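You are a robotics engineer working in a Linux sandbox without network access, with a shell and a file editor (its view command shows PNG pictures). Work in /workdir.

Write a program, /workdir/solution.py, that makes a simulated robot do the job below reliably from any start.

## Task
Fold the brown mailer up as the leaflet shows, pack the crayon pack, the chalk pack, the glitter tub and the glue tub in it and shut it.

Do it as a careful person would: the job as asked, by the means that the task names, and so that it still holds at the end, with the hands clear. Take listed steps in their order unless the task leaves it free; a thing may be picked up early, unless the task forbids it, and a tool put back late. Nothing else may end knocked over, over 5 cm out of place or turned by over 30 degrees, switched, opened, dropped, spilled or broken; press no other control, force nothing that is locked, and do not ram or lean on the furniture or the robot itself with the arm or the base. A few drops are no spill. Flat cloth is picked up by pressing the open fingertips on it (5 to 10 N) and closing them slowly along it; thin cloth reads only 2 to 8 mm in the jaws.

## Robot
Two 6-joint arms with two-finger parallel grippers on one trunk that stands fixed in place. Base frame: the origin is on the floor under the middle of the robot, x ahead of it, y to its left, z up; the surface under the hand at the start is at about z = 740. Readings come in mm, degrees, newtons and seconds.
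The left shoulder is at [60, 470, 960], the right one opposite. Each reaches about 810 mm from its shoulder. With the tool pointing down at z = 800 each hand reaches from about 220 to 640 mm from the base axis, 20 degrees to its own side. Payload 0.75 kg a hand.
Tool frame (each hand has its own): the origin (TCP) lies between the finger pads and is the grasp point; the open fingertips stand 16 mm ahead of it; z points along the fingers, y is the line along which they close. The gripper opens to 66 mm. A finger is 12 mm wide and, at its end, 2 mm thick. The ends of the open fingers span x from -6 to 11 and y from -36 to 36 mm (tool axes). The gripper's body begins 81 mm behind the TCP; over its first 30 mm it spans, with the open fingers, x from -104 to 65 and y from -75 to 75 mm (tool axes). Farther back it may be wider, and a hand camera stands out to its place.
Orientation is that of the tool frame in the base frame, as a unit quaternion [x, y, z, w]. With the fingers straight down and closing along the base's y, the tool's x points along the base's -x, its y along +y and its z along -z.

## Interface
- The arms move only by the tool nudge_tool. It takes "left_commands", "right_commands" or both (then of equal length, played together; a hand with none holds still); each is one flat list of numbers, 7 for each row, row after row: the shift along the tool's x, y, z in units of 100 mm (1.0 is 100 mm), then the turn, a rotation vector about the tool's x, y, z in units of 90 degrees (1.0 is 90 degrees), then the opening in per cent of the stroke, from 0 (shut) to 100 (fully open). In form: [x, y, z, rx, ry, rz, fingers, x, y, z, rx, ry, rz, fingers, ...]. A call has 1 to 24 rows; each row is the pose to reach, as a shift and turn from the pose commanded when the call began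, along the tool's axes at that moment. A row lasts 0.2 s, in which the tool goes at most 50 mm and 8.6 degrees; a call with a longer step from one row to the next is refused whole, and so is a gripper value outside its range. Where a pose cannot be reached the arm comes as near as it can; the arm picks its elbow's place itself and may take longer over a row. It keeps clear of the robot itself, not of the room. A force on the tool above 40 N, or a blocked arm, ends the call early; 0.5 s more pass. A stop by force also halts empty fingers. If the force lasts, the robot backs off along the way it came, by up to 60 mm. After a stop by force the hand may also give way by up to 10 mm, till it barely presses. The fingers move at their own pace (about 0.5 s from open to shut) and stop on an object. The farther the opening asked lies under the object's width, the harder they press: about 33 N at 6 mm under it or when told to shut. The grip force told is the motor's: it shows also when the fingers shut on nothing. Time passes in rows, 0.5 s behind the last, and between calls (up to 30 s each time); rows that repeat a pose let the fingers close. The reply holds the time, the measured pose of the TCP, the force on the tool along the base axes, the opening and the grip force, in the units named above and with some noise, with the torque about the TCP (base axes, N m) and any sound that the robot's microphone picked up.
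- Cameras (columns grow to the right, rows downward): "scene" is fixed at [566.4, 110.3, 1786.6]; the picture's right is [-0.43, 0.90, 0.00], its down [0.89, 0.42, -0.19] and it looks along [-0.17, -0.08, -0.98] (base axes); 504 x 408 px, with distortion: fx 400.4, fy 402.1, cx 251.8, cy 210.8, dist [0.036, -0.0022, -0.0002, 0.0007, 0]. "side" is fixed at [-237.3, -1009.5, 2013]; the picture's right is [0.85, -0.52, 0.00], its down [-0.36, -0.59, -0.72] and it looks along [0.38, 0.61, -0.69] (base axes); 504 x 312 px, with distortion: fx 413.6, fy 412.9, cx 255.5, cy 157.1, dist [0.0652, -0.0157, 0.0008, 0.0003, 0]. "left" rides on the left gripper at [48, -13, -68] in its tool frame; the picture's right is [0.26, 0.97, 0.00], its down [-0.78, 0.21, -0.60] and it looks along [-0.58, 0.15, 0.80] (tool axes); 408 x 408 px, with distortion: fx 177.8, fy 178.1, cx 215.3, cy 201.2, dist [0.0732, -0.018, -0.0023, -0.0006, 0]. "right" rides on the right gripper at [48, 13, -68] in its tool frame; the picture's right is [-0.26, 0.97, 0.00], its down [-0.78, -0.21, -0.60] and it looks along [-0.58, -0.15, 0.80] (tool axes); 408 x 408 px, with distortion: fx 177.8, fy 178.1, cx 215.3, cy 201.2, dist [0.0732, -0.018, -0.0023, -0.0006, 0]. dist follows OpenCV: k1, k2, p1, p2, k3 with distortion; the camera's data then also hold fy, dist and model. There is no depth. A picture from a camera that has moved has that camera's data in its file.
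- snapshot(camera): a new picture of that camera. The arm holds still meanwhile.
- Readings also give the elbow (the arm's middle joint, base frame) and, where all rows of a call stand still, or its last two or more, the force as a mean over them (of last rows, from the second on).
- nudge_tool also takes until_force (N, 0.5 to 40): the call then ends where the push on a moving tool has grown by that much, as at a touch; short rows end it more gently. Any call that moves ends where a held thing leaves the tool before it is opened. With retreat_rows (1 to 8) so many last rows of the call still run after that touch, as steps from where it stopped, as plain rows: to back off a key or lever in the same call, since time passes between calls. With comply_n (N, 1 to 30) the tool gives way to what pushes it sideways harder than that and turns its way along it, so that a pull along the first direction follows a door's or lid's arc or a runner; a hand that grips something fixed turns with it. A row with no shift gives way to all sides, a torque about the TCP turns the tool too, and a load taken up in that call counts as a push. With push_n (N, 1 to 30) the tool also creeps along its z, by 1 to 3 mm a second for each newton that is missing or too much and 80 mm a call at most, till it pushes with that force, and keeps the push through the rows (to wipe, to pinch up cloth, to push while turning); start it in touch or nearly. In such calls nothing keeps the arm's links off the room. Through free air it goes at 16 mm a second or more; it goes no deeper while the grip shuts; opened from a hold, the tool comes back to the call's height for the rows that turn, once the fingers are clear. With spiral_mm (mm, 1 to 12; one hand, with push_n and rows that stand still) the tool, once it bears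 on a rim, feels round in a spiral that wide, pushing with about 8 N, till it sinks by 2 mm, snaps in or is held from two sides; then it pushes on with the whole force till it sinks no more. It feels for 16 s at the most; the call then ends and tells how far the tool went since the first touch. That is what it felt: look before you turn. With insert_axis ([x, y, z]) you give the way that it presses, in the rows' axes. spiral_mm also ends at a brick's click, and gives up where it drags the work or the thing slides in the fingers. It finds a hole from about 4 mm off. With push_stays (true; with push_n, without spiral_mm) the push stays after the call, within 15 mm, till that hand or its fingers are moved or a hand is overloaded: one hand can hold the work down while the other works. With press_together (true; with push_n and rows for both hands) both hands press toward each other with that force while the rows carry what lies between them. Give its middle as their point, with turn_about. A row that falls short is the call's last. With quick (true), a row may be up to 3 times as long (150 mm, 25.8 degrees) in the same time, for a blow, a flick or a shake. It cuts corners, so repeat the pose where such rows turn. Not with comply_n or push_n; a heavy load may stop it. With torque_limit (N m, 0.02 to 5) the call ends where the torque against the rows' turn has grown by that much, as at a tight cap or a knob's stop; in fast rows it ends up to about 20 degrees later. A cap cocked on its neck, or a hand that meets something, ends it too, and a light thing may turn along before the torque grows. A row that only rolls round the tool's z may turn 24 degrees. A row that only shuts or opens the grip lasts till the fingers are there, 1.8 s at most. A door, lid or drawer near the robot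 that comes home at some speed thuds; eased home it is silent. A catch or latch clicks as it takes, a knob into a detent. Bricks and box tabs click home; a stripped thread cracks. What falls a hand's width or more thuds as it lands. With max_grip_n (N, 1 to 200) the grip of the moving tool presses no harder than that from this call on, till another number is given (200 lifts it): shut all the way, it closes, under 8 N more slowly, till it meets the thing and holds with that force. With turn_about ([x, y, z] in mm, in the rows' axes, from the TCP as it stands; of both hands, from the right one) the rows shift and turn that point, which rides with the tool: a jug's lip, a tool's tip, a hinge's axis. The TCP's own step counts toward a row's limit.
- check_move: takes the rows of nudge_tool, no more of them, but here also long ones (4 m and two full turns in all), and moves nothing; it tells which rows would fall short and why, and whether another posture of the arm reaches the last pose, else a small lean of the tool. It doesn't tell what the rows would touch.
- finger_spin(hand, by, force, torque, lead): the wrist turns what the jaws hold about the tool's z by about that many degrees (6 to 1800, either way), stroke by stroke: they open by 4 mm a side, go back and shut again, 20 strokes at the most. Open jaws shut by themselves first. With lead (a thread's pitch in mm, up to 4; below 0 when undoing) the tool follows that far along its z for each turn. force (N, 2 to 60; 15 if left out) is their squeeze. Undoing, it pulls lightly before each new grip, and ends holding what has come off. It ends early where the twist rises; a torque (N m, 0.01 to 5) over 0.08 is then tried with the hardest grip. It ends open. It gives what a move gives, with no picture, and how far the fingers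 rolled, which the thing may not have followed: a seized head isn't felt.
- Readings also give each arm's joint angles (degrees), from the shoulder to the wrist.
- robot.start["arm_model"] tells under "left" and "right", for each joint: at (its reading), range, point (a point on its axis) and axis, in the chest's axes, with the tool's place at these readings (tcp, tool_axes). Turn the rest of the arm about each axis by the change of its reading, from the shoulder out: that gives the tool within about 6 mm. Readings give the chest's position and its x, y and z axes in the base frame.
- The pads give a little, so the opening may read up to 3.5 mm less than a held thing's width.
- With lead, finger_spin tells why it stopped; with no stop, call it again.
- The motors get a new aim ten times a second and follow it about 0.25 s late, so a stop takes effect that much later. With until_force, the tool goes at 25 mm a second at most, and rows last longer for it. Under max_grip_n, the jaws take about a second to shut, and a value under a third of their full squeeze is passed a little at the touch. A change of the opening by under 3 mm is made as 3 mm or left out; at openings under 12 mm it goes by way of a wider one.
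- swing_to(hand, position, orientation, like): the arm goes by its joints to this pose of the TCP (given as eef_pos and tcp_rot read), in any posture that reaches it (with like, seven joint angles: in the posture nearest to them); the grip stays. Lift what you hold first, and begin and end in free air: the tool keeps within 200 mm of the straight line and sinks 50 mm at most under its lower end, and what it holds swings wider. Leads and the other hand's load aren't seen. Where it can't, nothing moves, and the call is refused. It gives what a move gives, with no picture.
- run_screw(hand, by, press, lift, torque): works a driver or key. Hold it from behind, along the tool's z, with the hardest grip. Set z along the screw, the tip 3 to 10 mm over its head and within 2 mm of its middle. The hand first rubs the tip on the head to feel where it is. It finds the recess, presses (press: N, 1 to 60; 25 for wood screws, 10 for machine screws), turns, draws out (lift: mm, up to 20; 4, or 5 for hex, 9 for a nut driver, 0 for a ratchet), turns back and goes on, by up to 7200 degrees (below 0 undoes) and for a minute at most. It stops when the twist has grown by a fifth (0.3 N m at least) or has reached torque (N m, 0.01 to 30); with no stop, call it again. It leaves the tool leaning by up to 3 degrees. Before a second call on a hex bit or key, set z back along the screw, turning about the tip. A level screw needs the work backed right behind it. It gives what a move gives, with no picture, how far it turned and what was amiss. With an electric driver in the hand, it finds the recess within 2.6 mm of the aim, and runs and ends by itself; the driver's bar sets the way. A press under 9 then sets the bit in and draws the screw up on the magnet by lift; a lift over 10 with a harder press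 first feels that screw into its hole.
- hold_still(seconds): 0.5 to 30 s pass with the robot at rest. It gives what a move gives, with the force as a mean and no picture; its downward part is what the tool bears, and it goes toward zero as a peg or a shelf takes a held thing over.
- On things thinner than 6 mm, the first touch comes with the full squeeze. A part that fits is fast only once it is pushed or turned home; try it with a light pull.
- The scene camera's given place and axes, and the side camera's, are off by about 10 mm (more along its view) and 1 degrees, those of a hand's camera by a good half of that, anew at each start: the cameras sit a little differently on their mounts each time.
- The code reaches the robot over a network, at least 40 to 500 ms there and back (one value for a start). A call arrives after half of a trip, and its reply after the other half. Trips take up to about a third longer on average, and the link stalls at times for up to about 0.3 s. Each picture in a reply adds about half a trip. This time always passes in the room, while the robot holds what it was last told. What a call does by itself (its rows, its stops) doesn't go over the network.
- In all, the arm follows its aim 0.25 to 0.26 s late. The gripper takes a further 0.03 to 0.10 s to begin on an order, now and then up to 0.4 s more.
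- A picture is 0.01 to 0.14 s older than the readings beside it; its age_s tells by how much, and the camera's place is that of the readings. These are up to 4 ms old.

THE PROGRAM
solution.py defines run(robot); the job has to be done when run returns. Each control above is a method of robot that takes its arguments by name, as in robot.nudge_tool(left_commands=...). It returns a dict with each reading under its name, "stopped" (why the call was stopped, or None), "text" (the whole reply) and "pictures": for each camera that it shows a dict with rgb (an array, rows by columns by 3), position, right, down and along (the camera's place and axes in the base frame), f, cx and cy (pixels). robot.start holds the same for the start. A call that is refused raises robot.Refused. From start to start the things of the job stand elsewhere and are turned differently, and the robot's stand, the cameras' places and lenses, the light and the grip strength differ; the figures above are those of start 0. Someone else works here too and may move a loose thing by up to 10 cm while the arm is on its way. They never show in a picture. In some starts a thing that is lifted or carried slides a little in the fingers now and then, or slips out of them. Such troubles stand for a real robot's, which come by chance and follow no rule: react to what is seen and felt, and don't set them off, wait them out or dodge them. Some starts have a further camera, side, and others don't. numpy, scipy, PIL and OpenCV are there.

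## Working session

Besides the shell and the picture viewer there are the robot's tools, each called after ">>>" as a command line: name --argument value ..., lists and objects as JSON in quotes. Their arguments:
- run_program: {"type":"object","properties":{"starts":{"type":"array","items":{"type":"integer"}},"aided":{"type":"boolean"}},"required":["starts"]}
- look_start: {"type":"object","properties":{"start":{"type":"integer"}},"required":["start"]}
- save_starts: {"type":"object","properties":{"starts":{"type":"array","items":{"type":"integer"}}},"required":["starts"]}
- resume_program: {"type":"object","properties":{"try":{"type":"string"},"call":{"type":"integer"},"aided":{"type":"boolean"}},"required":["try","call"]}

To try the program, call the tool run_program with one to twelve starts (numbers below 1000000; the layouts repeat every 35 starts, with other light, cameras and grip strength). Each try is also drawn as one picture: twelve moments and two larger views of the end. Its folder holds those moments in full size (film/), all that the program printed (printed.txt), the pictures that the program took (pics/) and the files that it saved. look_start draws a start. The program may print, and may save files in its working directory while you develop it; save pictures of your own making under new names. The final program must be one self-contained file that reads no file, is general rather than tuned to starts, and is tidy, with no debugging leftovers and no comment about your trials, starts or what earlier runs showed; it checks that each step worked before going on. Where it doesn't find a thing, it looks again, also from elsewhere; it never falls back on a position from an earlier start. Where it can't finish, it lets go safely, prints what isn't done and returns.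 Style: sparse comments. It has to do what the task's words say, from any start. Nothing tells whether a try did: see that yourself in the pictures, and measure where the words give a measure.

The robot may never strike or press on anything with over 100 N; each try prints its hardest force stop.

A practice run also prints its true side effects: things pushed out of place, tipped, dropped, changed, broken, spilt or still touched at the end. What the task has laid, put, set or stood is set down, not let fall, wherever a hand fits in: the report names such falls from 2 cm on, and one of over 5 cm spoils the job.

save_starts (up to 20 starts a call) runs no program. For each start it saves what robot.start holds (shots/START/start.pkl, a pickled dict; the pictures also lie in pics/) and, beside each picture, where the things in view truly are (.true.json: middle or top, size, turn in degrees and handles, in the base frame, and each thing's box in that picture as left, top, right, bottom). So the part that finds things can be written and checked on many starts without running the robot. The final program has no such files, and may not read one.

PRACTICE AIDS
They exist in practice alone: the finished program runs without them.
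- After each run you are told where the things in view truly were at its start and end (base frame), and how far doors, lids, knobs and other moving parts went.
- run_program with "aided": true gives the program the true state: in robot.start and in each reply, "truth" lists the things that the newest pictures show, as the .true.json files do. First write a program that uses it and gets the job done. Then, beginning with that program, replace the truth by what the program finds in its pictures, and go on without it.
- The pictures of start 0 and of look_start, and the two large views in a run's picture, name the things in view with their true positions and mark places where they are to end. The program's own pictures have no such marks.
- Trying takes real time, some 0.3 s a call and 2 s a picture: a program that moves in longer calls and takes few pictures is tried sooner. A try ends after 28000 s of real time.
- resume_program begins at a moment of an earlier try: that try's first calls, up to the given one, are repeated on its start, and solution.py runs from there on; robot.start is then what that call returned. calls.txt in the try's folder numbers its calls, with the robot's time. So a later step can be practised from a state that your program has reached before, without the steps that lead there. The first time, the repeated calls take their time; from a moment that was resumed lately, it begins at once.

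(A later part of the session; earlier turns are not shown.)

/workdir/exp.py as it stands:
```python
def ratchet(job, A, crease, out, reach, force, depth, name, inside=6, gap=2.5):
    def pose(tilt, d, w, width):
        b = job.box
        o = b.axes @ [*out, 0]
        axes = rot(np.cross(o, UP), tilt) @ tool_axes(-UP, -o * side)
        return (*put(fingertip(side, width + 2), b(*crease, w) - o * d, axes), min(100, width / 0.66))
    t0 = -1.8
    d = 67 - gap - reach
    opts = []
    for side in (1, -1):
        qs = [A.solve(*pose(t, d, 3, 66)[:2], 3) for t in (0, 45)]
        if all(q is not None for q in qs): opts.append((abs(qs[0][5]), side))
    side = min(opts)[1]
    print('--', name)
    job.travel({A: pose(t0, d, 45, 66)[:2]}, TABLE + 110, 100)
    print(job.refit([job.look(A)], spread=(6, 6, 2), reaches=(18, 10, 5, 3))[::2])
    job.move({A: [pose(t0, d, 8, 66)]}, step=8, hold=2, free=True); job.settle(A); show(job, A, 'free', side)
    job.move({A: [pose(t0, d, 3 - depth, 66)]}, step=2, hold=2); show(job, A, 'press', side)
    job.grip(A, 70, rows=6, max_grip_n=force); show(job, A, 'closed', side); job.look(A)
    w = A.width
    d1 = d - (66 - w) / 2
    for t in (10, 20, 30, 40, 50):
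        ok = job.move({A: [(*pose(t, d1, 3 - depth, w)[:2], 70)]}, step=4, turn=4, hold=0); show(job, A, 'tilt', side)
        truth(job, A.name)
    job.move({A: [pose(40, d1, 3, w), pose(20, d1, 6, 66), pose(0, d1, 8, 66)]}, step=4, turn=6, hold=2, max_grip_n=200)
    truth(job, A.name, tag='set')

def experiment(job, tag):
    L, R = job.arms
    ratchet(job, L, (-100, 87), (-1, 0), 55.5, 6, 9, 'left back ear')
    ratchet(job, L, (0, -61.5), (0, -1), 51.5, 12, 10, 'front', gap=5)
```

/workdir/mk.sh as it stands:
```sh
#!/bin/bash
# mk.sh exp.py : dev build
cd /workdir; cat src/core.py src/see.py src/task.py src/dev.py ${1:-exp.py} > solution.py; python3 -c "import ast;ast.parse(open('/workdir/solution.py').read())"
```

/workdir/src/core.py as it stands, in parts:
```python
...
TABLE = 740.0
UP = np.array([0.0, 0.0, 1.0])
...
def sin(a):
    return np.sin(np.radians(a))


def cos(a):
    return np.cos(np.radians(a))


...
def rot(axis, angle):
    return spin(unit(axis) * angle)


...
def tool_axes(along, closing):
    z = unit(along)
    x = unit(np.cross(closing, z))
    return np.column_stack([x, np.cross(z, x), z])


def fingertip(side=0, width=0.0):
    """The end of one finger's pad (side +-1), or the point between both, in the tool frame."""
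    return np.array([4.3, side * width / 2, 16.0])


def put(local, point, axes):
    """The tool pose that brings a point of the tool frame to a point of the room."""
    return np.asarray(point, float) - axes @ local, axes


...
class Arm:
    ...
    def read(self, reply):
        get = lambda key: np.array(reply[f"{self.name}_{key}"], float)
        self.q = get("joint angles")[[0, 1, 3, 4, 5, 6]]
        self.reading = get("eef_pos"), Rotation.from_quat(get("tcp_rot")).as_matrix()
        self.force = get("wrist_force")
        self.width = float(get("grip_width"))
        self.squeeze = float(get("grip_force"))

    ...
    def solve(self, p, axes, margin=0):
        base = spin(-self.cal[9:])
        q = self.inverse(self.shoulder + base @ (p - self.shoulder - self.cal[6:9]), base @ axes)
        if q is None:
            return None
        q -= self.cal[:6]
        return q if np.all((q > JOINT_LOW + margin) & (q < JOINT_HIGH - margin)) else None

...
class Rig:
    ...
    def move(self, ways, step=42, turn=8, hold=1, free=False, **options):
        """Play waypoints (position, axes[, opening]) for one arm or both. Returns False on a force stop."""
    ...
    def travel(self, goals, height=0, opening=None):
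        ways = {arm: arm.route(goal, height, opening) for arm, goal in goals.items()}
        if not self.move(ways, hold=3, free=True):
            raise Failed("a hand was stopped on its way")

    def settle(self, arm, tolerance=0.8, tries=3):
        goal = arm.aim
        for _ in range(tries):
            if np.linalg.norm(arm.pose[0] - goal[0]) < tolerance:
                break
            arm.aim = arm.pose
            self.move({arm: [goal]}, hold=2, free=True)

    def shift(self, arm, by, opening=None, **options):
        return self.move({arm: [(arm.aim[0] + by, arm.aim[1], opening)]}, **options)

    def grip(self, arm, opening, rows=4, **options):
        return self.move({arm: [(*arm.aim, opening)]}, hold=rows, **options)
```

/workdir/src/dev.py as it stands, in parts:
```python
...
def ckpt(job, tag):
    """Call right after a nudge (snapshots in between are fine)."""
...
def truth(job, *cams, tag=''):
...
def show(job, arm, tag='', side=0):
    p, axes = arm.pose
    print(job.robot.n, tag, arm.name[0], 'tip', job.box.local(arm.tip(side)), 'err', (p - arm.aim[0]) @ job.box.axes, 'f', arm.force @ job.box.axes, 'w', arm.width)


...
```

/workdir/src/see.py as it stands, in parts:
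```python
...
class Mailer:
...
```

>>> resume_program --try "020_start27" --call 35 --aided true

```text
start 27: the program ran to its end; ended at 144 s after 37 calls; force stops 0; side effects: none; picture: runs/025_start27/film.png
truly, at the start (base frame, mm): brown mailer middle [369.0, 146.0, 741.0], turned -89.0 degrees; crayon pack middle [561.0, -310.0, 753.0], turned -171.0 degrees; brown mailer inside top [373.0, 146.0, 743.0], turned -89.0 degrees; chalk pack middle [481.0, -317.0, 753.0], turned -176.0 degrees; glitter tub middle [551.0, -210.0, 756.0], turned -174.0 degrees; glue tub middle [472.0, -218.0, 756.0], turned -174.0 degrees; brown mailer right outer wall middle [371.0, 11.0, 741.0], turned to 0.0 degrees (shut 90.0, open 0.0); brown mailer right wall top middle [372.0, -23.0, 741.0], turned to 0.0 degrees (shut 90.0, open 0.0); brown mailer right front ear middle [280.0, 17.0, 741.0], turned to -0.0 degrees (shut 90.0, open 0.0); brown mailer right inner wall middle [373.0, -58.0, 741.0], turned to 0.0 degrees (shut 90.0, open 0.0); brown mailer right back ear middle [463.0, 21.0, 741.0], turned to 0.0 degrees (shut 90.0, open 0.0); brown mailer front wall middle [276.0, 145.0, 741.0], turned to 0.0 degrees (shut 90.0, open 0.0); brown mailer back wall middle [462.0, 148.0, 741.0], turned to -0.0 degrees (shut 90.0, open 0.0); brown mailer right lid wing middle [556.0, 34.0, 741.0], turned to 0.0 degrees (shut 90.0, open 0.0); brown mailer lid middle [553.0, 150.0, 741.0], turned to -0.0 degrees (shut 90.0, open 0.0); brown mailer left outer wall middle [366.0, 281.0, 741.0], turned to 0.0 degrees (shut 90.0, open 0.0)
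truly, at the end (base frame, mm): brown mailer middle [375.0, 142.0, 742.0], turned -89.0 degrees; crayon pack middle [561.0, -310.0, 753.0], turned -171.0 degrees; brown mailer inside top [379.0, 142.0, 743.0], turned -89.0 degrees; chalk pack middle [481.0, -317.0, 753.0], turned -176.0 degrees; glitter tub middle [551.0, -210.0, 756.0], turned -174.0 degrees; glue tub middle [472.0, -218.0, 756.0], turned -174.0 degrees; brown mailer front wall middle [282.0, 140.0, 748.0], turned to 11.2 degrees (shut 90.0, open 0.0); brown mailer right front ear middle [286.0, 12.0, 747.0], turned to 0.0 degrees (shut 90.0, open 0.0); brown mailer left front ear middle [281.0, 267.0, 747.0], turned to 0.0 degrees (shut 90.0, open 0.0); brown mailer right outer wall middle [378.0, 7.0, 742.0], turned to 0.0 degrees (shut 90.0, open 0.0); brown mailer left outer wall middle [372.0, 276.0, 742.0], turned to 0.1 degrees (shut 90.0, open 0.0); brown mailer back wall middle [468.0, 144.0, 742.0], turned to -0.0 degrees (shut 90.0, open 0.0); brown mailer right wall top middle [378.0, -28.0, 742.0], turned to -0.0 degrees (shut 90.0, open 0.0); brown mailer left wall top middle [371.0, 311.0, 742.0], turned to -0.0 degrees (shut 90.0, open 0.0); brown mailer right inner wall middle [379.0, -63.0, 742.0], turned to -0.0 degrees (shut 90.0, open 0.0); brown mailer left back ear middle [464.0, 269.0, 752.0], turned to 22.2 degrees (shut 90.0, open 0.0)
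truly, parts that move: brown mailer right outer wall turns from 90 (shut) to 0 (open) degrees: 0 at the start, 0 to 0 on the way, 0 at the end; brown mailer right wall top turns from 90 (shut) to 0 (open) degrees: 0 at the start, 0 to 0 on the way, -0 at the end; brown mailer right front ear turns from 90 (shut) to 0 (open) degrees: -0 at the start, -0 to -0 on the way, 0 at the end; brown mailer right inner wall turns from 90 (shut) to 0 (open) degrees: 0 at the start, 0 to 0 on the way, -0 at the end; brown mailer right back ear turns from 90 (shut) to 0 (open) degrees: 0 at the start, 0 to 0 on the way, 0 at the end; brown mailer front wall turns from 90 (shut) to 0 (open) degrees: 0 at the start, 0 to 34.9 on the way, 11.2 at the end; brown mailer back wall turns from 90 (shut) to 0 (open) degrees: -0 at the start, -0 to -0 on the way, -0 at the end; brown mailer right lid wing turns from 90 (shut) to 0 (open) degrees: 0 at the start, 0 to 0 on the way, 0 at the end
resumed survey gap 0.6
-- left back ear
(array([-1.7,  2. , -0.3]), np.int64(44))
38 free l tip [-91.4  87.3   7.9] err [ 0.5  0.  -0.1] f [1.6 1.7 4.2] w 66.1
39 press l tip [-91.2  86.5   1.3] err [ 1.  -0.1  7.2] f [ -6.1 -11.6  20.3] w 65.5
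40 closed l tip [-91.2  87.2   1.3] err [2.2 0.6 7.2] f [-2.3 -6.5 18.7] w 63.2
42 tilt l tip [-90.6  88.7   1.6] err [2.9 2.1 7.1] f [ -7.  -11.5  14.9] w 62.6
43  lbe=13 | [371.0, 146.0, 742.0] -89.0 0
44 tilt l tip [-90.8  88.6   2.3] err [3.2 2.  7.6] f [-5.9 -9.7 15.7] w 61.7
45  lbe=25 | [371.0, 146.0, 742.0] -90.0 0
46 tilt l tip [-93.6  89.6   2.8] err [1.9 2.6 7.1] f [-3.9 -5.1 12.4] w 58.1
47  lbe=34 | [371.0, 146.0, 742.0] -90.0 0
48 tilt l tip [-96.6  90.4   3. ] err [-0.2  3.3  5.5] f [-8.1 -9.1 12.2] w 54.5
49  lbe=42 | [370.0, 145.0, 742.0] -90.0 0
50 tilt l tip [-96.3  90.1   3.4] err [-0.5  3.   5.2] f [-8.2 -7.4 10. ] w 54.2
51  lbe=52 | [370.0, 145.0, 742.0] -90.0 0
53 set lbe=22 | [368.0, 144.0, 742.0] -89.0 0
-- front
(array([ 1.7, -6.9,  0.1]), np.int64(9))
57 free l tip [ -0.4 -51.5   7.4] err [-0.3  0.4 -0.5] f [-7.4 -5.   3.1] w 66.1
58 press l tip [  3.2 -48.7   2.3] err [3.2 3.1 9.1] f [-7.3 -3.  22.2] w 66.1
59 closed l tip [  4.9 -53.    2.3] err [4.4 1.4 9.1] f [-5.  -2.9 24.7] w 60.7
61 tilt l tip [  4.9 -53.2   2.5] err [4.4 1.6 8.9] f [-9.8 -7.4 18.1] w 59.9
62  fw=14 lbe=22 | [370.0, 139.0, 741.0] -89.0 0
63 tilt l tip [  4.9 -53.    2.7] err [4.4 1.9 8.8] f [-8.6 -6.4 17.8] w 59.2
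64  fw=25 lbe=22 | [370.0, 139.0, 741.0] -89.0 0
65 tilt l tip [  5.1 -55.7   3.3] err [4.5 0.6 8.4] f [-6.5 -7.9 16.6] w 55.8
66  fw=35 lbe=22 | [370.0, 139.0, 741.0] -89.0 0
67 tilt l tip [  5.2 -61.    3.5] err [ 4.8 -1.   4.9] f [-3.5 -6.2 10.5] w 45.5
68  fw=11 lbe=22 | [371.0, 139.0, 742.0] -88.0 0
69 tilt l tip [  4.9 -60.4   3.4] err [ 4.5 -1.5  3.9] f [-6.  -8.6  9.8] w 45.7
70  fw=11 lbe=22 | [371.0, 139.0, 742.0] -88.0 0
72 set fw=11 lbe=22 | [375.0, 142.0, 742.0] -89.0 0
```

```bash
cd /workdir; python3 - <<'E'
s=open('exp.py').read()
s=s[:s.index('def experiment')]
s=s.replace("for t in (10, 20, 30, 40, 50):","for t in (50,):")
s+='''
def fork(job, A, crease, out, theta0, theta1, key, r=14, length=55.5):
    b = job.box; o = b.axes @ [*out, 0]; hinge = np.cross(o, UP); c = b(*crease, 1.5)
    way = lambda a: o * cos(a) + UP * sin(a)
    alpha = max(theta0, 45)
    def axes(a): return tool_axes(-way(a), way(a + 90) * side)
    side = min((abs(A.solve(*put(fingertip(), c + 20 * UP, axes(90)), -60)[5]), side) if 0 else (abs(A.solve(*put(fingertip(), c + 20 * UP, tool_axes(-UP, -o * side)), -60)[5]), side) for side in (1, -1))[1]
    if theta0 < 38:
        r = 30
        low = lambda d, w: put(fingertip(-side, 30), c + o * d + UP * w, axes(alpha))
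        job.travel({A: low(length + 10, 14)}, TABLE + 90, 45); job.settle(A)
        job.move({A: [low(length + 6, 3), low(r, 3)]}, step=6, hold=2)
    else:
        job.travel({A: put(fingertip(), c + way(theta0) * (length + 10), axes(alpha))}, TABLE + 90, 45); job.settle(A)
        job.move({A: [put(fingertip(), c + way(theta0) * r, axes(alpha))]}, step=10, hold=1)
    job.move({A: [(*put(fingertip(), c + way(theta0) * r, axes(alpha)), 0)]}, step=3, hold=4, max_grip_n=200); show(job, A, 'gripped')
    truth(job, A.name)
    job.move({A: [put(fingertip(), c + way(a) * r, axes(max(a, alpha))) for a in np.linspace(theta0, theta1, 12)]}, hold=3); show(job, A, 'swept')
    truth(job, A.name)
    back = theta1 - 25
    job.move({A: [put(fingertip(), c + way(a) * r, axes(a)) for a in np.linspace(theta1, back, 4)]}, hold=0)
    job.move({A: [(*put(fingertip(), c + way(back) * (r + 5), axes(back)), 60), (*put(fingertip(), c + way(back - 10) * (length + 10), axes(back)), 100)]}, step=8, hold=3)
    truth(job, A.name, tag='set')
    return job.robot.truth['brown mailer ' + key]['now']

def experiment(job, tag):
    L, R = job.arms
    ratchet(job, L, (-100, 87), (-1, 0), 55.5, 6, 9, 'left back ear')
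    job.shift(L, UP * 40); ckpt(job, 'ear22')
    a = job.robot.truth['brown mailer left back ear']['now']
    for goal in (75, 95, 115, 135):
        t = job.robot.truth['brown mailer']
        job.box = Mailer(t['centre'][0] + 2, t['centre'][1] + 3.5, t['yaw'] + 0.3)
        a = fork(job, L, (-100, 87), (-1, 0), a, goal, 'left back ear')
'''
open('exp.py','w').write(s)
E
./mk.sh
```

```text
(no output)
```

>>> resume_program --try "020_start27" --call 35 --aided true

```text
start 27: the program ran to its end; ended at 176 s after 52 calls; force stops 0; side effects: kit box left back ear is still touched; picture: runs/026_start27/film.png
truly, at the start (base frame, mm): brown mailer middle [369.0, 146.0, 741.0], turned -89.0 degrees; crayon pack middle [561.0, -310.0, 753.0], turned -171.0 degrees; brown mailer inside top [373.0, 146.0, 743.0], turned -89.0 degrees; chalk pack middle [481.0, -317.0, 753.0], turned -176.0 degrees; glitter tub middle [551.0, -210.0, 756.0], turned -174.0 degrees; glue tub middle [472.0, -218.0, 756.0], turned -174.0 degrees; brown mailer right outer wall middle [371.0, 11.0, 741.0], turned to 0.0 degrees (shut 90.0, open 0.0); brown mailer right wall top middle [372.0, -23.0, 741.0], turned to 0.0 degrees (shut 90.0, open 0.0); brown mailer right front ear middle [280.0, 17.0, 741.0], turned to -0.0 degrees (shut 90.0, open 0.0); brown mailer right inner wall middle [373.0, -58.0, 741.0], turned to 0.0 degrees (shut 90.0, open 0.0); brown mailer right back ear middle [463.0, 21.0, 741.0], turned to 0.0 degrees (shut 90.0, open 0.0); brown mailer front wall middle [276.0, 145.0, 741.0], turned to 0.0 degrees (shut 90.0, open 0.0); brown mailer back wall middle [462.0, 148.0, 741.0], turned to -0.0 degrees (shut 90.0, open 0.0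); brown mailer right lid wing middle [556.0, 34.0, 741.0], turned to 0.0 degrees (shut 90.0, open 0.0); brown mailer lid middle [553.0, 150.0, 741.0], turned to -0.0 degrees (shut 90.0, open 0.0); brown mailer left outer wall middle [366.0, 281.0, 741.0], turned to 0.0 degrees (shut 90.0, open 0.0)
truly, at the end (base frame, mm): brown mailer middle [360.0, 99.0, 742.0], turned -93.0 degrees; crayon pack middle [561.0, -310.0, 753.0], turned -171.0 degrees; brown mailer inside top [364.0, 99.0, 743.0], turned -93.0 degrees; chalk pack middle [481.0, -317.0, 753.0], turned -176.0 degrees; glitter tub middle [551.0, -210.0, 756.0], turned -174.0 degrees; glue tub middle [472.0, -218.0, 756.0], turned -174.0 degrees; brown mailer left back ear middle [457.0, 208.0, 765.0], turned to 59.8 degrees (shut 90.0, open 0.0); brown mailer left outer wall middle [366.0, 234.0, 742.0], turned to 0.0 degrees (shut 90.0, open 0.0); brown mailer left lid wing middle [551.0, 205.0, 742.0], turned to 0.1 degrees (shut 90.0, open 0.0); brown mailer left wall top middle [368.0, 268.0, 742.0], turned to -0.0 degrees (shut 90.0, open 0.0); brown mailer back wall middle [453.0, 94.0, 742.0], turned to -0.0 degrees (shut 90.0, open 0.0); brown mailer left inner wall middle [370.0, 303.0, 742.0], turned to -0.0 degrees (shut 90.0, open 0.0); brown mailer lid middle [544.0, 90.0, 742.0], turned to 0.4 degrees (shut 90.0, open 0.0); brown mailer left front ear middle [275.0, 230.0, 742.0], turned to 0.0 degrees (shut 90.0, open 0.0); brown mailer tuck flap middle [632.0, 86.0, 742.0], turned to -0.0 degrees (shut 90.0, open 0.0); brown mailer front wall middle [267.0, 103.0, 742.0], turned to 0.0 degrees (shut 90.0, open 0.0)
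truly, parts that move: brown mailer right outer wall turns from 90 (shut) to 0 (open) degrees: 0 at the start, 0 to 0 on the way, 0 at the end; brown mailer right wall top turns from 90 (shut) to 0 (open) degrees: 0 at the start, 0 to 0 on the way, 0 at the end; brown mailer right front ear turns from 90 (shut) to 0 (open) degrees: -0 at the start, -0 to -0 on the way, -0 at the end; brown mailer right inner wall turns from 90 (shut) to 0 (open) degrees: 0 at the start, 0 to 0 on the way, 0 at the end; brown mailer right back ear turns from 90 (shut) to 0 (open) degrees: 0 at the start, 0 to 0 on the way, 0 at the end; brown mailer front wall turns from 90 (shut) to 0 (open) degrees: 0 at the start, 0 to 0 on the way, 0 at the end; brown mailer back wall turns from 90 (shut) to 0 (open) degrees: -0 at the start, -0.4 to 0.2 on the way, -0 at the end; brown mailer right lid wing turns from 90 (shut) to 0 (open) degrees: 0 at the start, 0 to 0 on the way, 0 at the end
resumed survey gap 0.6
-- left back ear
(array([-1.8,  2. , -0.3]), np.int64(45))
41 free l tip [-92.7  86.9   7.5] err [-0.8 -0.2 -0.5] f [-0.4 -2.  -4.4] w 66.1
42 press l tip [-91.3  89.9   1.6] err [0.8 2.9 7.5] f [ -5.8 -10.   13.5] w 65.7
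43 closed l tip [-92.1  91.1   1.6] err [2.  4.1 7.5] f [-3.3 -5.6 13.1] w 61.6
45 tilt l tip [-96.7  91.7   4.2] err [-0.4  4.5  6.3] f [-9.  -7.1 10.8] w 53.3
46  lbe=52 | [371.0, 145.0, 742.0] -90.0 0
48 set lbe=22 | [369.0, 143.0, 742.0] -89.0 0
CKPT ear22 call 50 t 113
53 gripped l tip [-118.8   89.2   19.7] err [8.9 2.1 6.9] f [ 4.2 -0.8  9.1] w 2.5
54  lbe=38 | [369.0, 138.0, 742.0] -89.0 0
55 swept l tip [-107.7   87.8   32.7] err [0.1 0.7 2.3] f [-3.  -6.6  0.7] w 1.8
56  lbe=74 | [369.0, 142.0, 742.0] -89.0 0
59 set lbe=37 | [368.0, 143.0, 742.0] -89.0 0
64 gripped l tip [-121.7   85.8   17.5] err [ 2.2 -1.2 -2.1] f [ 2.3  8.5 -8.4] w 0.0
65  lbe=28 | [360.0, 106.0, 742.0] -93.0 0
66 swept l tip [-98.   85.4  30.9] err [-0.6 -1.5 -0.5] f [-5.9 -9.9  2.9] w 0.0
67  lbe=30 | [360.0, 105.0, 742.0] -93.0 0
70 set lbe=31 | [360.0, 98.0, 742.0] -93.0 0
76 gripped l tip [-122.2   86.5   19.6] err [ 3.5 -0.5  2.6] f [ 3.3  8.7 -6.7] w 1.8
77  lbe=44 | [360.0, 103.0, 742.0] -94.0 0
78 swept l tip [-86.1  84.   29.1] err [ 1.2 -2.9  0.4] f [-10.3 -12.3   2.9] w 1.8
79  lbe=114 | [359.0, 96.0, 743.0] -92.0 1
82 set lbe=60 | [360.0, 99.0, 742.0] -93.0 0
86 gripped l tip [-106.5   87.2   13.3] err [ 0.5  0.2 -0.3] f [-2.2 -3.4  3.8] w 1.8
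87  lbe=60 | [360.0, 99.0, 742.0] -93.0 0
k(job, L, (-100, 87), (-1, 0), a, goal, 'left back ear')
  File "solution.py", line 860, in fork
    job.move({A: [put(fingertip(), c + way(a) * r, axes(max(a, alpha))) for a in np.linspace(theta0, theta1, 12)]}, hold=3); show(job, A, 'swept')
    ~~~~~~~~^^^^^^^^^^^^^^^^^^^^^^^^^^^^^^^^^^^^^^^^^^^^^^^^^^^^^^^^^^^^^^^^^^^^^^^^^^^^^^^^^^^^^^^^^^^^^^^^^^^^^^^^^^^^^^^
  File "solution.py", line 248, in move
    orders = {arm: self.within_limits(arm, rows[arm]) for arm in rows}
                   ~~~~~~~~~~~~~~~~~~^^^^^^^^^^^^^^^^
  File "solution.py", line 271, in within_limits
    for row, (p, axes, opening, drag) in zip(rows, arm.commands(rows)):
                                                   ~~~~~~~~~~~~^^^^^^
  File "solution.py", line 161, in commands
    raise Failed(f"the {self.name} hand cannot reach {np.round(p)}")
<run_path>.Failed: the left hand cannot reach [457. 177. 763.]
```

```bash
cd /workdir
python3 - <<'E'
s=open('exp.py').read()
s=s[:s.index('def experiment')]
s+='''
def sync(job):
    truth(job)
    t = job.robot.truth['brown mailer']
    job.box = Mailer(t['centre'][0] + 2, t['centre'][1] + 3.5, t['yaw'] + 0.3, job.box.angles)

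def drag(job, A, x, y, yaw, depth=6):
    b, g = job.box, Mailer(x, y, yaw)
    at = lambda m, w, sd: put(fingertip(), m(0, 0, w), tool_axes(-UP, m.u * sd))
    sd = min((max(abs(A.solve(*at(m, 3, sd), -60)[5]) for m in (b, g)), sd) for sd in (1, -1))[1]
    job.travel({A: at(b, 12, sd)}, TABLE + 110, 100); job.settle(A, 1.5)
    job.move({A: [at(b, 3 - depth, sd)]}, step=3)
    job.move({A: [at(g, 3 - depth, sd)]}, step=12, turn=4, hold=2); show(job, A, 'dragged')
    job.shift(A, UP * 50, step=8); job.box = g

def experiment(job, tag):
    L, R = job.arms
    drag(job, L, 330, 350, -90)
    sync(job); ckpt(job, 'dragged')
    ratchet(job, L, (-100, 87), (-1, 0), 55.5, 6, 7, 'left back ear')
    job.shift(L, UP * 40); sync(job)
    a = fork(job, L, (-100, 87), (-1, 0), job.robot.truth['brown mailer left back ear']['now'], 120, 'left back ear')
    sync(job); ckpt(job, 'ear60')
    b = job.box
    def pose(tilt, d, w, width):
        axes = rot(np.cross(-b.u, UP), tilt) @ tool_axes(-UP, b.u * side)
        return (*put(fingertip(side, width + 2), b(-100 + d, 87, w), axes), min(100, width / 0.66))
    side = -1
    job.travel({L: pose(8, 28, 60, 66)[:2]}, TABLE + 80, 100)
    job.move({L: [pose(8, 28, -6, 66)]}, step=6, hold=2); show(job, L, 'press')
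    truth(job, 'left')
    for f in (1, 1.5, 2, 3, 4, 6):
        job.grip(L, 10, rows=8, max_grip_n=f); show(job, L, 'G%.1f %.1f' % (f, L.squeeze), side); truth(job, 'left')
'''
open('exp.py','w').write(s)
E
./mk.sh
```

```text
(no output)
```

>>> resume_program --try "020_start27" --call 35 --aided true

```text
start 27: the program ran to its end; ended at 181 s after 54 calls; force stops 0; side effects: kit box back is still touched; kit box left back ear is still touched; picture: runs/027_start27/film.png
truly, at the start (base frame, mm): brown mailer middle [369.0, 146.0, 741.0], turned -89.0 degrees; crayon pack middle [561.0, -310.0, 753.0], turned -171.0 degrees; brown mailer inside top [373.0, 146.0, 743.0], turned -89.0 degrees; chalk pack middle [481.0, -317.0, 753.0], turned -176.0 degrees; glitter tub middle [551.0, -210.0, 756.0], turned -174.0 degrees; glue tub middle [472.0, -218.0, 756.0], turned -174.0 degrees; brown mailer right outer wall middle [371.0, 11.0, 741.0], turned to 0.0 degrees (shut 90.0, open 0.0); brown mailer right wall top middle [372.0, -23.0, 741.0], turned to 0.0 degrees (shut 90.0, open 0.0); brown mailer right front ear middle [280.0, 17.0, 741.0], turned to -0.0 degrees (shut 90.0, open 0.0); brown mailer right inner wall middle [373.0, -58.0, 741.0], turned to 0.0 degrees (shut 90.0, open 0.0); brown mailer right back ear middle [463.0, 21.0, 741.0], turned to 0.0 degrees (shut 90.0, open 0.0); brown mailer front wall middle [276.0, 145.0, 741.0], turned to 0.0 degrees (shut 90.0, open 0.0); brown mailer back wall middle [462.0, 148.0, 741.0], turned to -0.0 degrees (shut 90.0, open 0.0); brown mailer right lid wing middle [556.0, 34.0, 741.0], turned to 0.0 degrees (shut 90.0, open 0.0); brown mailer lid middle [553.0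, 150.0, 741.0], turned to -0.0 degrees (shut 90.0, open 0.0); brown mailer left outer wall middle [366.0, 281.0, 741.0], turned to 0.0 degrees (shut 90.0, open 0.0)
truly, at the end (base frame, mm): brown mailer middle [340.0, 286.0, 742.0], turned -97.0 degrees; crayon pack middle [561.0, -310.0, 753.0], turned -171.0 degrees; brown mailer inside top [344.0, 285.0, 743.0], turned -97.0 degrees; chalk pack middle [481.0, -317.0, 753.0], turned -176.0 degrees; glitter tub middle [551.0, -210.0, 756.0], turned -174.0 degrees; glue tub middle [472.0, -218.0, 756.0], turned -174.0 degrees; brown mailer left back ear middle [444.0, 373.0, 769.0], turned to 89.7 degrees (shut 90.0, open 0.0); brown mailer left lid wing middle [539.0, 376.0, 742.0], turned to 0.1 degrees (shut 90.0, open 0.0); brown mailer left outer wall middle [357.0, 420.0, 742.0], turned to 0.0 degrees (shut 90.0, open 0.0); brown mailer back wall middle [432.0, 274.0, 741.0], turned to -0.0 degrees (shut 90.0, open 0.0); brown mailer left wall top middle [362.0, 454.0, 742.0], turned to -0.0 degrees (shut 90.0, open 0.0); brown mailer lid middle [523.0, 262.0, 741.0], turned to 0.0 degrees (shut 90.0, open 0.0); brown mailer left inner wall middle [366.0, 488.0, 742.0], turned to 0.0 degrees (shut 90.0, open 0.0); brown mailer left front ear middle [265.0, 424.0, 742.0], turned to 0.0 degrees (shut 90.0, open 0.0); brown mailer tuck flap middle [610.0, 251.0, 742.0], turned to 0.0 degrees (shut 90.0, open 0.0); brown mailer front wall middle [248.0, 298.0, 742.0], turned to 0.0 degrees (shut 90.0, open 0.0)
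truly, parts that move: brown mailer right outer wall turns from 90 (shut) to 0 (open) degrees: 0 at the start, 0 to 0 on the way, 0 at the end; brown mailer right wall top turns from 90 (shut) to 0 (open) degrees: 0 at the start, 0 to 0 on the way, -0 at the end; brown mailer right front ear turns from 90 (shut) to 0 (open) degrees: -0 at the start, -0 to -0 on the way, 0 at the end; brown mailer right inner wall turns from 90 (shut) to 0 (open) degrees: 0 at the start, 0 to 0 on the way, 0 at the end; brown mailer right back ear turns from 90 (shut) to 0 (open) degrees: 0 at the start, 0 to 0 on the way, 0 at the end; brown mailer front wall turns from 90 (shut) to 0 (open) degrees: 0 at the start, 0 to 0 on the way, 0 at the end; brown mailer back wall turns from 90 (shut) to 0 (open) degrees: -0 at the start, -0.1 to 0.1 on the way, -0 at the end; brown mailer right lid wing turns from 90 (shut) to 0 (open) degrees: 0 at the start, 0 to 0 on the way, 0 at the end
resumed survey gap 0.6
42 dragged l tip [-196.9  -31.     2.4] err [4.2 5.4 5.5] f [6.8 5.6 0.9] w 65.5
44   | [340.0, 287.0, 742.0] -97.0 0
CKPT dragged call 45 t 104
-- left back ear
(array([-2. ,  0.9, -0.7]), np.int64(51))
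51 free l tip [-91.8  88.9   8.4] err [0.2 2.  0.4] f [ 1.1  7.4 -2.2] w 66.1
52 press l tip [-92.8  87.    1.1] err [-0.8 -0.1  5. ] f [-0.1 -6.5 17.3] w 65.9
53 closed l tip [-93.1  87.3   1.2] err [0.5 0.3 5.1] f [-0.8 -6.4 17.9] w 62.6
55 tilt l tip [-97.7  89.5   4.1] err [-1.4  2.3  3.9] f [-4.7 -6.2 11.1] w 53.5
56  lbe=52 | [342.0, 285.0, 742.0] -97.0 0
58 set lbe=23 | [339.0, 281.0, 742.0] -97.0 0
60  lbe=23 | [339.0, 281.0, 742.0] -97.0 0
66 gripped l tip [-117.8   89.7   19.6] err [9.7 2.8 6.3] f [ 5.6 -7.9 10.5] w 2.2
67  lbe=42 | [340.0, 279.0, 742.0] -98.0 0
68 swept l tip [-83.4  85.6  28.2] err [ 1.6 -1.3  0.8] f [-5.2 -9.3  2.1] w 1.8
69  lbe=119 | [338.0, 280.0, 743.0] -97.0 1
72 set lbe=63 | [338.0, 281.0, 742.0] -97.0 0
73  lbe=63 | [338.0, 281.0, 742.0] -97.0 0
CKPT ear60 call 74 t 154
76 press l tip [-104.6   86.     5.9] err [ 1.1 -1.2  7.2] f [-1.  -5.9 18.7] w 65.5
77  lbe=63 | [338.0, 281.0, 742.0] -97.0 0
78 G1.0 0.6 l tip [-77.1  87.    1.6] err [9.1 0.1 5.6] f [ 1.5 -6.9 13.9] w 39.2
79  lbe=81 | [340.0, 285.0, 742.0] -97.0 0
80 G1.5 0.4 l tip [-78.5  87.1   1.6] err [9.5 0.1 5.3] f [ 2.9 -4.5 11.6] w 35.6
81  lbe=84 | [340.0, 287.0, 742.0] -97.0 0
82 G2.0 1.0 l tip [-80.1  87.    1.6] err [9.6 0.  5. ] f [ 1.5 -5.9 11.1] w 32.0
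83  lbe=88 | [340.0, 288.0, 742.0] -97.0 0
84 G3.0 3.2 l tip [-83.2  87.    1.5] err [ 9.7 -0.1  4.5] f [ 1.2 -7.7 12.3] w 25.6
85  lbe=98 | [341.0, 290.0, 742.0] -97.0 0
86 G4.0 3.6 l tip [-83.3  87.    1.5] err [9.6 0.  4.5] f [ 1.7 -6.4 12. ] w 25.6
87  lbe=98 | [341.0, 290.0, 742.0] -97.0 0
88 G6.0 0.0 l tip [-101.5   87.7    1.4] err [1.3 0.6 3.1] f [-1.1 -3.  10.4] w 5.8
89  lbe=90 | [340.0, 286.0, 742.0] -97.0 0
```

```bash
cd /workdir
python3 - <<'E'
s=open('exp.py').read()
s=s[:s.index('def experiment')]
s+='''
def now(job, key): return job.robot.truth['brown mailer ' + key]['now']

def fork2(job, A, crease, out, theta0, length, r=30, lat=0):
    b = job.box; o = b.axes @ [*out, 0]; c = b(*crease, 1.5)
    way = lambda a: o * cos(a) + UP * sin(a)
    def axes(a): return tool_axes(-way(a), way(a + 90) * side)
    side = min((abs(A.solve(*put(fingertip(), c + 20 * UP, tool_axes(-UP, -o * side)), -60)[5]), side) for side in (1, -1))[1]
    low = lambda d, w, width=30: (*put(fingertip(-side, width), c + o * d + UP * w, axes(45)), width / 0.66)
    job.travel({A: low(length + 10, 14)[:2]}, TABLE + 90, 45); job.settle(A)
    job.move({A: [low(length + 6, 2), low(r + 5, 2)]}, step=6, hold=2); show(job, A, 'under', -side); truth(job, A.name)
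    job.move({A: [(*put(fingertip(), c + way(30) * r, axes(45)), 0)]}, step=3, hold=4, max_grip_n=200); show(job, A, 'gripped')
    truth(job, A.name)
    for a0, a1 in ((30, 60), (60, 100), (100, 138)):
        job.move({A: [put(fingertip(), c + way(a) * r - UP * 3 * a / 90, axes(max(a + 4, 45))) for a in np.linspace(a0, a1, 6)]}, hold=1); show(job, A, 'swept')
        truth(job, A.name)
    face = lambda a, rr, tilt, width, dz: (*put(fingertip(-side, width), c + way(a) * rr + way(a - 90) * 1.5 - UP * dz, axes(tilt)), width / 0.66)
    job.move({A: [face(138, r, 142, 4, 8), face(138, r, 130, 20, 10), face(138, r, 110, 50, 10), face(138, r, 95, 66, 10)]}, step=4, turn=4, hold=2); show(job, A, 'opened', -side)
    truth(job, A.name)
    for a in (155, 175):
        job.move({A: [face(a, r, 90, 66, 12)]}, step=3, hold=2); show(job, A, 'pressed', -side)
        truth(job, A.name)
    job.move({A: [face(a, r, 90, 66, 0) for a in (160, 140, 120, 100)] + [face(90, 75, 90, 66, 0)]}, step=6, hold=2)
    truth(job, A.name, 'scene', tag='set')

def experiment(job, tag):
    L, R = job.arms
    for i in range(2):
        drag(job, L, 380, 330, -30, depth=10)
        sync(job)
    ckpt(job, 'turned')
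    ratchet(job, L, (0, -61.5), (0, -1), 51.5, 12, 12, 'front', gap=5)
    job.shift(L, UP * 40); sync(job); ckpt(job, 'front lifted')
    fork2(job, L, (30, -61.5), (0, -1), now(job, 'front wall'), 62.5)
    ckpt(job, 'front up')
'''
open('exp.py','w').write(s)
E
./mk.sh
```

```text
(no output)
```

>>> resume_program --try "027_start27" --call 45 --aided true

```text
start 27: the program ran to its end; ended at 162 s after 29 calls; force stops 1, the hardest at 43 N; side effects: none; picture: runs/028_start27/film.png
truly, at the start (base frame, mm): brown mailer middle [369.0, 146.0, 741.0], turned -89.0 degrees; crayon pack middle [561.0, -310.0, 753.0], turned -171.0 degrees; brown mailer inside top [373.0, 146.0, 743.0], turned -89.0 degrees; chalk pack middle [481.0, -317.0, 753.0], turned -176.0 degrees; glitter tub middle [551.0, -210.0, 756.0], turned -174.0 degrees; glue tub middle [472.0, -218.0, 756.0], turned -174.0 degrees; brown mailer right outer wall middle [371.0, 11.0, 741.0], turned to 0.0 degrees (shut 90.0, open 0.0); brown mailer right wall top middle [372.0, -23.0, 741.0], turned to 0.0 degrees (shut 90.0, open 0.0); brown mailer right front ear middle [280.0, 17.0, 741.0], turned to -0.0 degrees (shut 90.0, open 0.0); brown mailer right inner wall middle [373.0, -58.0, 741.0], turned to 0.0 degrees (shut 90.0, open 0.0); brown mailer right back ear middle [463.0, 21.0, 741.0], turned to 0.0 degrees (shut 90.0, open 0.0); brown mailer front wall middle [276.0, 145.0, 741.0], turned to 0.0 degrees (shut 90.0, open 0.0); brown mailer back wall middle [462.0, 148.0, 741.0], turned to -0.0 degrees (shut 90.0, open 0.0); brown mailer right lid wing middle [556.0, 34.0, 741.0], turned to 0.0 degrees (shut 90.0, open 0.0); brown mailer lid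 middle [553.0, 150.0, 741.0], turned to -0.0 degrees (shut 90.0, open 0.0); brown mailer left outer wall middle [366.0, 281.0, 741.0], turned to 0.0 degrees (shut 90.0, open 0.0)
truly, at the end (base frame, mm): brown mailer middle [355.0, 292.0, 742.0], turned -97.0 degrees; crayon pack middle [561.0, -310.0, 753.0], turned -171.0 degrees; brown mailer inside top [359.0, 292.0, 743.0], turned -97.0 degrees; chalk pack middle [481.0, -317.0, 753.0], turned -176.0 degrees; glitter tub middle [551.0, -210.0, 756.0], turned -174.0 degrees; glue tub middle [472.0, -218.0, 756.0], turned -174.0 degrees; brown mailer front wall middle [263.0, 303.0, 741.0], turned to 0.0 degrees (shut 90.0, open 0.0); brown mailer right front ear middle [249.0, 177.0, 742.0], turned to 0.0 degrees (shut 90.0, open 0.0); brown mailer left front ear middle [279.0, 430.0, 742.0], turned to 0.0 degrees (shut 90.0, open 0.0); brown mailer right outer wall middle [339.0, 158.0, 742.0], turned to 0.1 degrees (shut 90.0, open 0.0); brown mailer left outer wall middle [371.0, 426.0, 742.0], turned to 0.0 degrees (shut 90.0, open 0.0); brown mailer right wall top middle [335.0, 124.0, 742.0], turned to 0.0 degrees (shut 90.0, open 0.0); brown mailer back wall middle [448.0, 281.0, 742.0], turned to -0.0 degrees (shut 90.0, open 0.0); brown mailer left wall top middle [375.0, 461.0, 742.0], turned to 0.0 degrees (shut 90.0, open 0.0); brown mailer right inner wall middle [331.0, 90.0, 742.0], turned to 0.0 degrees (shut 90.0, open 0.0); brown mailer right back ear middle [431.0, 155.0, 742.0], turned to 0.1 degrees (shut 90.0, open 0.0)
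truly, parts that move: brown mailer right outer wall turns from 90 (shut) to 0 (open) degrees: 0 at the start, 0 to 0.1 on the way, 0.1 at the end; brown mailer right wall top turns from 90 (shut) to 0 (open) degrees: 0 at the start, 0 to 0 on the way, 0 at the end; brown mailer right front ear turns from 90 (shut) to 0 (open) degrees: -0 at the start, -0 to -0 on the way, 0 at the end; brown mailer right inner wall turns from 90 (shut) to 0 (open) degrees: 0 at the start, 0 to 0 on the way, 0 at the end; brown mailer right back ear turns from 90 (shut) to 0 (open) degrees: 0 at the start, 0 to 0.1 on the way, 0.1 at the end; brown mailer front wall turns from 90 (shut) to 0 (open) degrees: 0 at the start, -1.4 to 0 on the way, 0 at the end; brown mailer back wall turns from 90 (shut) to 0 (open) degrees: -0 at the start, -0 to -0 on the way, -0 at the end; brown mailer right lid wing turns from 90 (shut) to 0 (open) degrees: 0 at the start, 0 to 0 on the way, 0 at the end
resumed dragged gap 0.7
49 dragged l tip [-27.9  32.    2.2] err [15.5 -1.3  9.2] f [ 4.6 -8.2 25.3] w 66.1
51   | [345.0, 293.0, 742.0] -97.0 0
55 dragged l tip [-24.1  30.6   2.2] err [12.9  1.6  9.2] f [  2.9 -10.2  25.1] w 66.1
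57   | [346.0, 295.0, 741.0] -97.0 0
CKPT turned call 58 t 133
-- front
(array([-1. , -4.2, -0.3]), np.int64(23))
63 free l tip [ -0.5 -52.4   7.8] err [-0.4 -0.4 -0.1] f [0.1 0.4 5.4] w 66.1
STOP 64 stopped in row 9 (left hand): the force on the tool passed its limit at 43 N (the readings are from after the 
64 press l tip [  0.8 -51.4   4.1] err [0. 0. 0.] f [-0.9 -1.5  3.2] w 65.9
65 closed l tip [  1.9 -62.    3.7] err [ 1.1 -0.9 -0.1] f [ 1.  -0.3  5.4] w 46.3
67 tilt l tip [  0.6 -61.5   2.9] err [0.4 1.3 9.8] f [-4.8 -6.7 31.4] w 42.7
68   | [353.0, 293.0, 742.0] -97.0 0
70 set  | [355.0, 292.0, 742.0] -97.0 0
72   | [355.0, 292.0, 742.0] -97.0 0
CKPT front lifted call 73 t 160
  TXT 74 left hand out of reach, approached as far as the arm can: row 5 (row 5: the arm would meet the robot's body; short by 2.0 mm and 3.0 degrees)
Traceback (most recent call last):
  File "solution.py", line 812, in run
    experiment(job, tag)
    ~~~~~~~~~~^^^^^^^^^^
  File "solution.py", line 916, in experiment
    fork2(job, L, (30, -61.5), (0, -1), now(job, 'front wall'), 62.5)
    ~~~~~^^^^^^^^^^^^^^^^^^^^^^^^^^^^^^^^^^^^^^^^^^^^^^^^^^^^^^^^^^^^
  File "solution.py", line 892, in fork2
    job.travel({A: low(length + 10, 14)[:2]}, TABLE + 90, 45); job.settle(A)
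    ~~~~~~~~~~^^^^^^^^^^^^^^^^^^^^^^^^^^^^^^^^^^^^^^^^^^^^^^^
  File "solution.py", line 285, in travel
    raise Failed("a hand was stopped on its way")
<run_path>.Failed: a hand was stopped on its way
```

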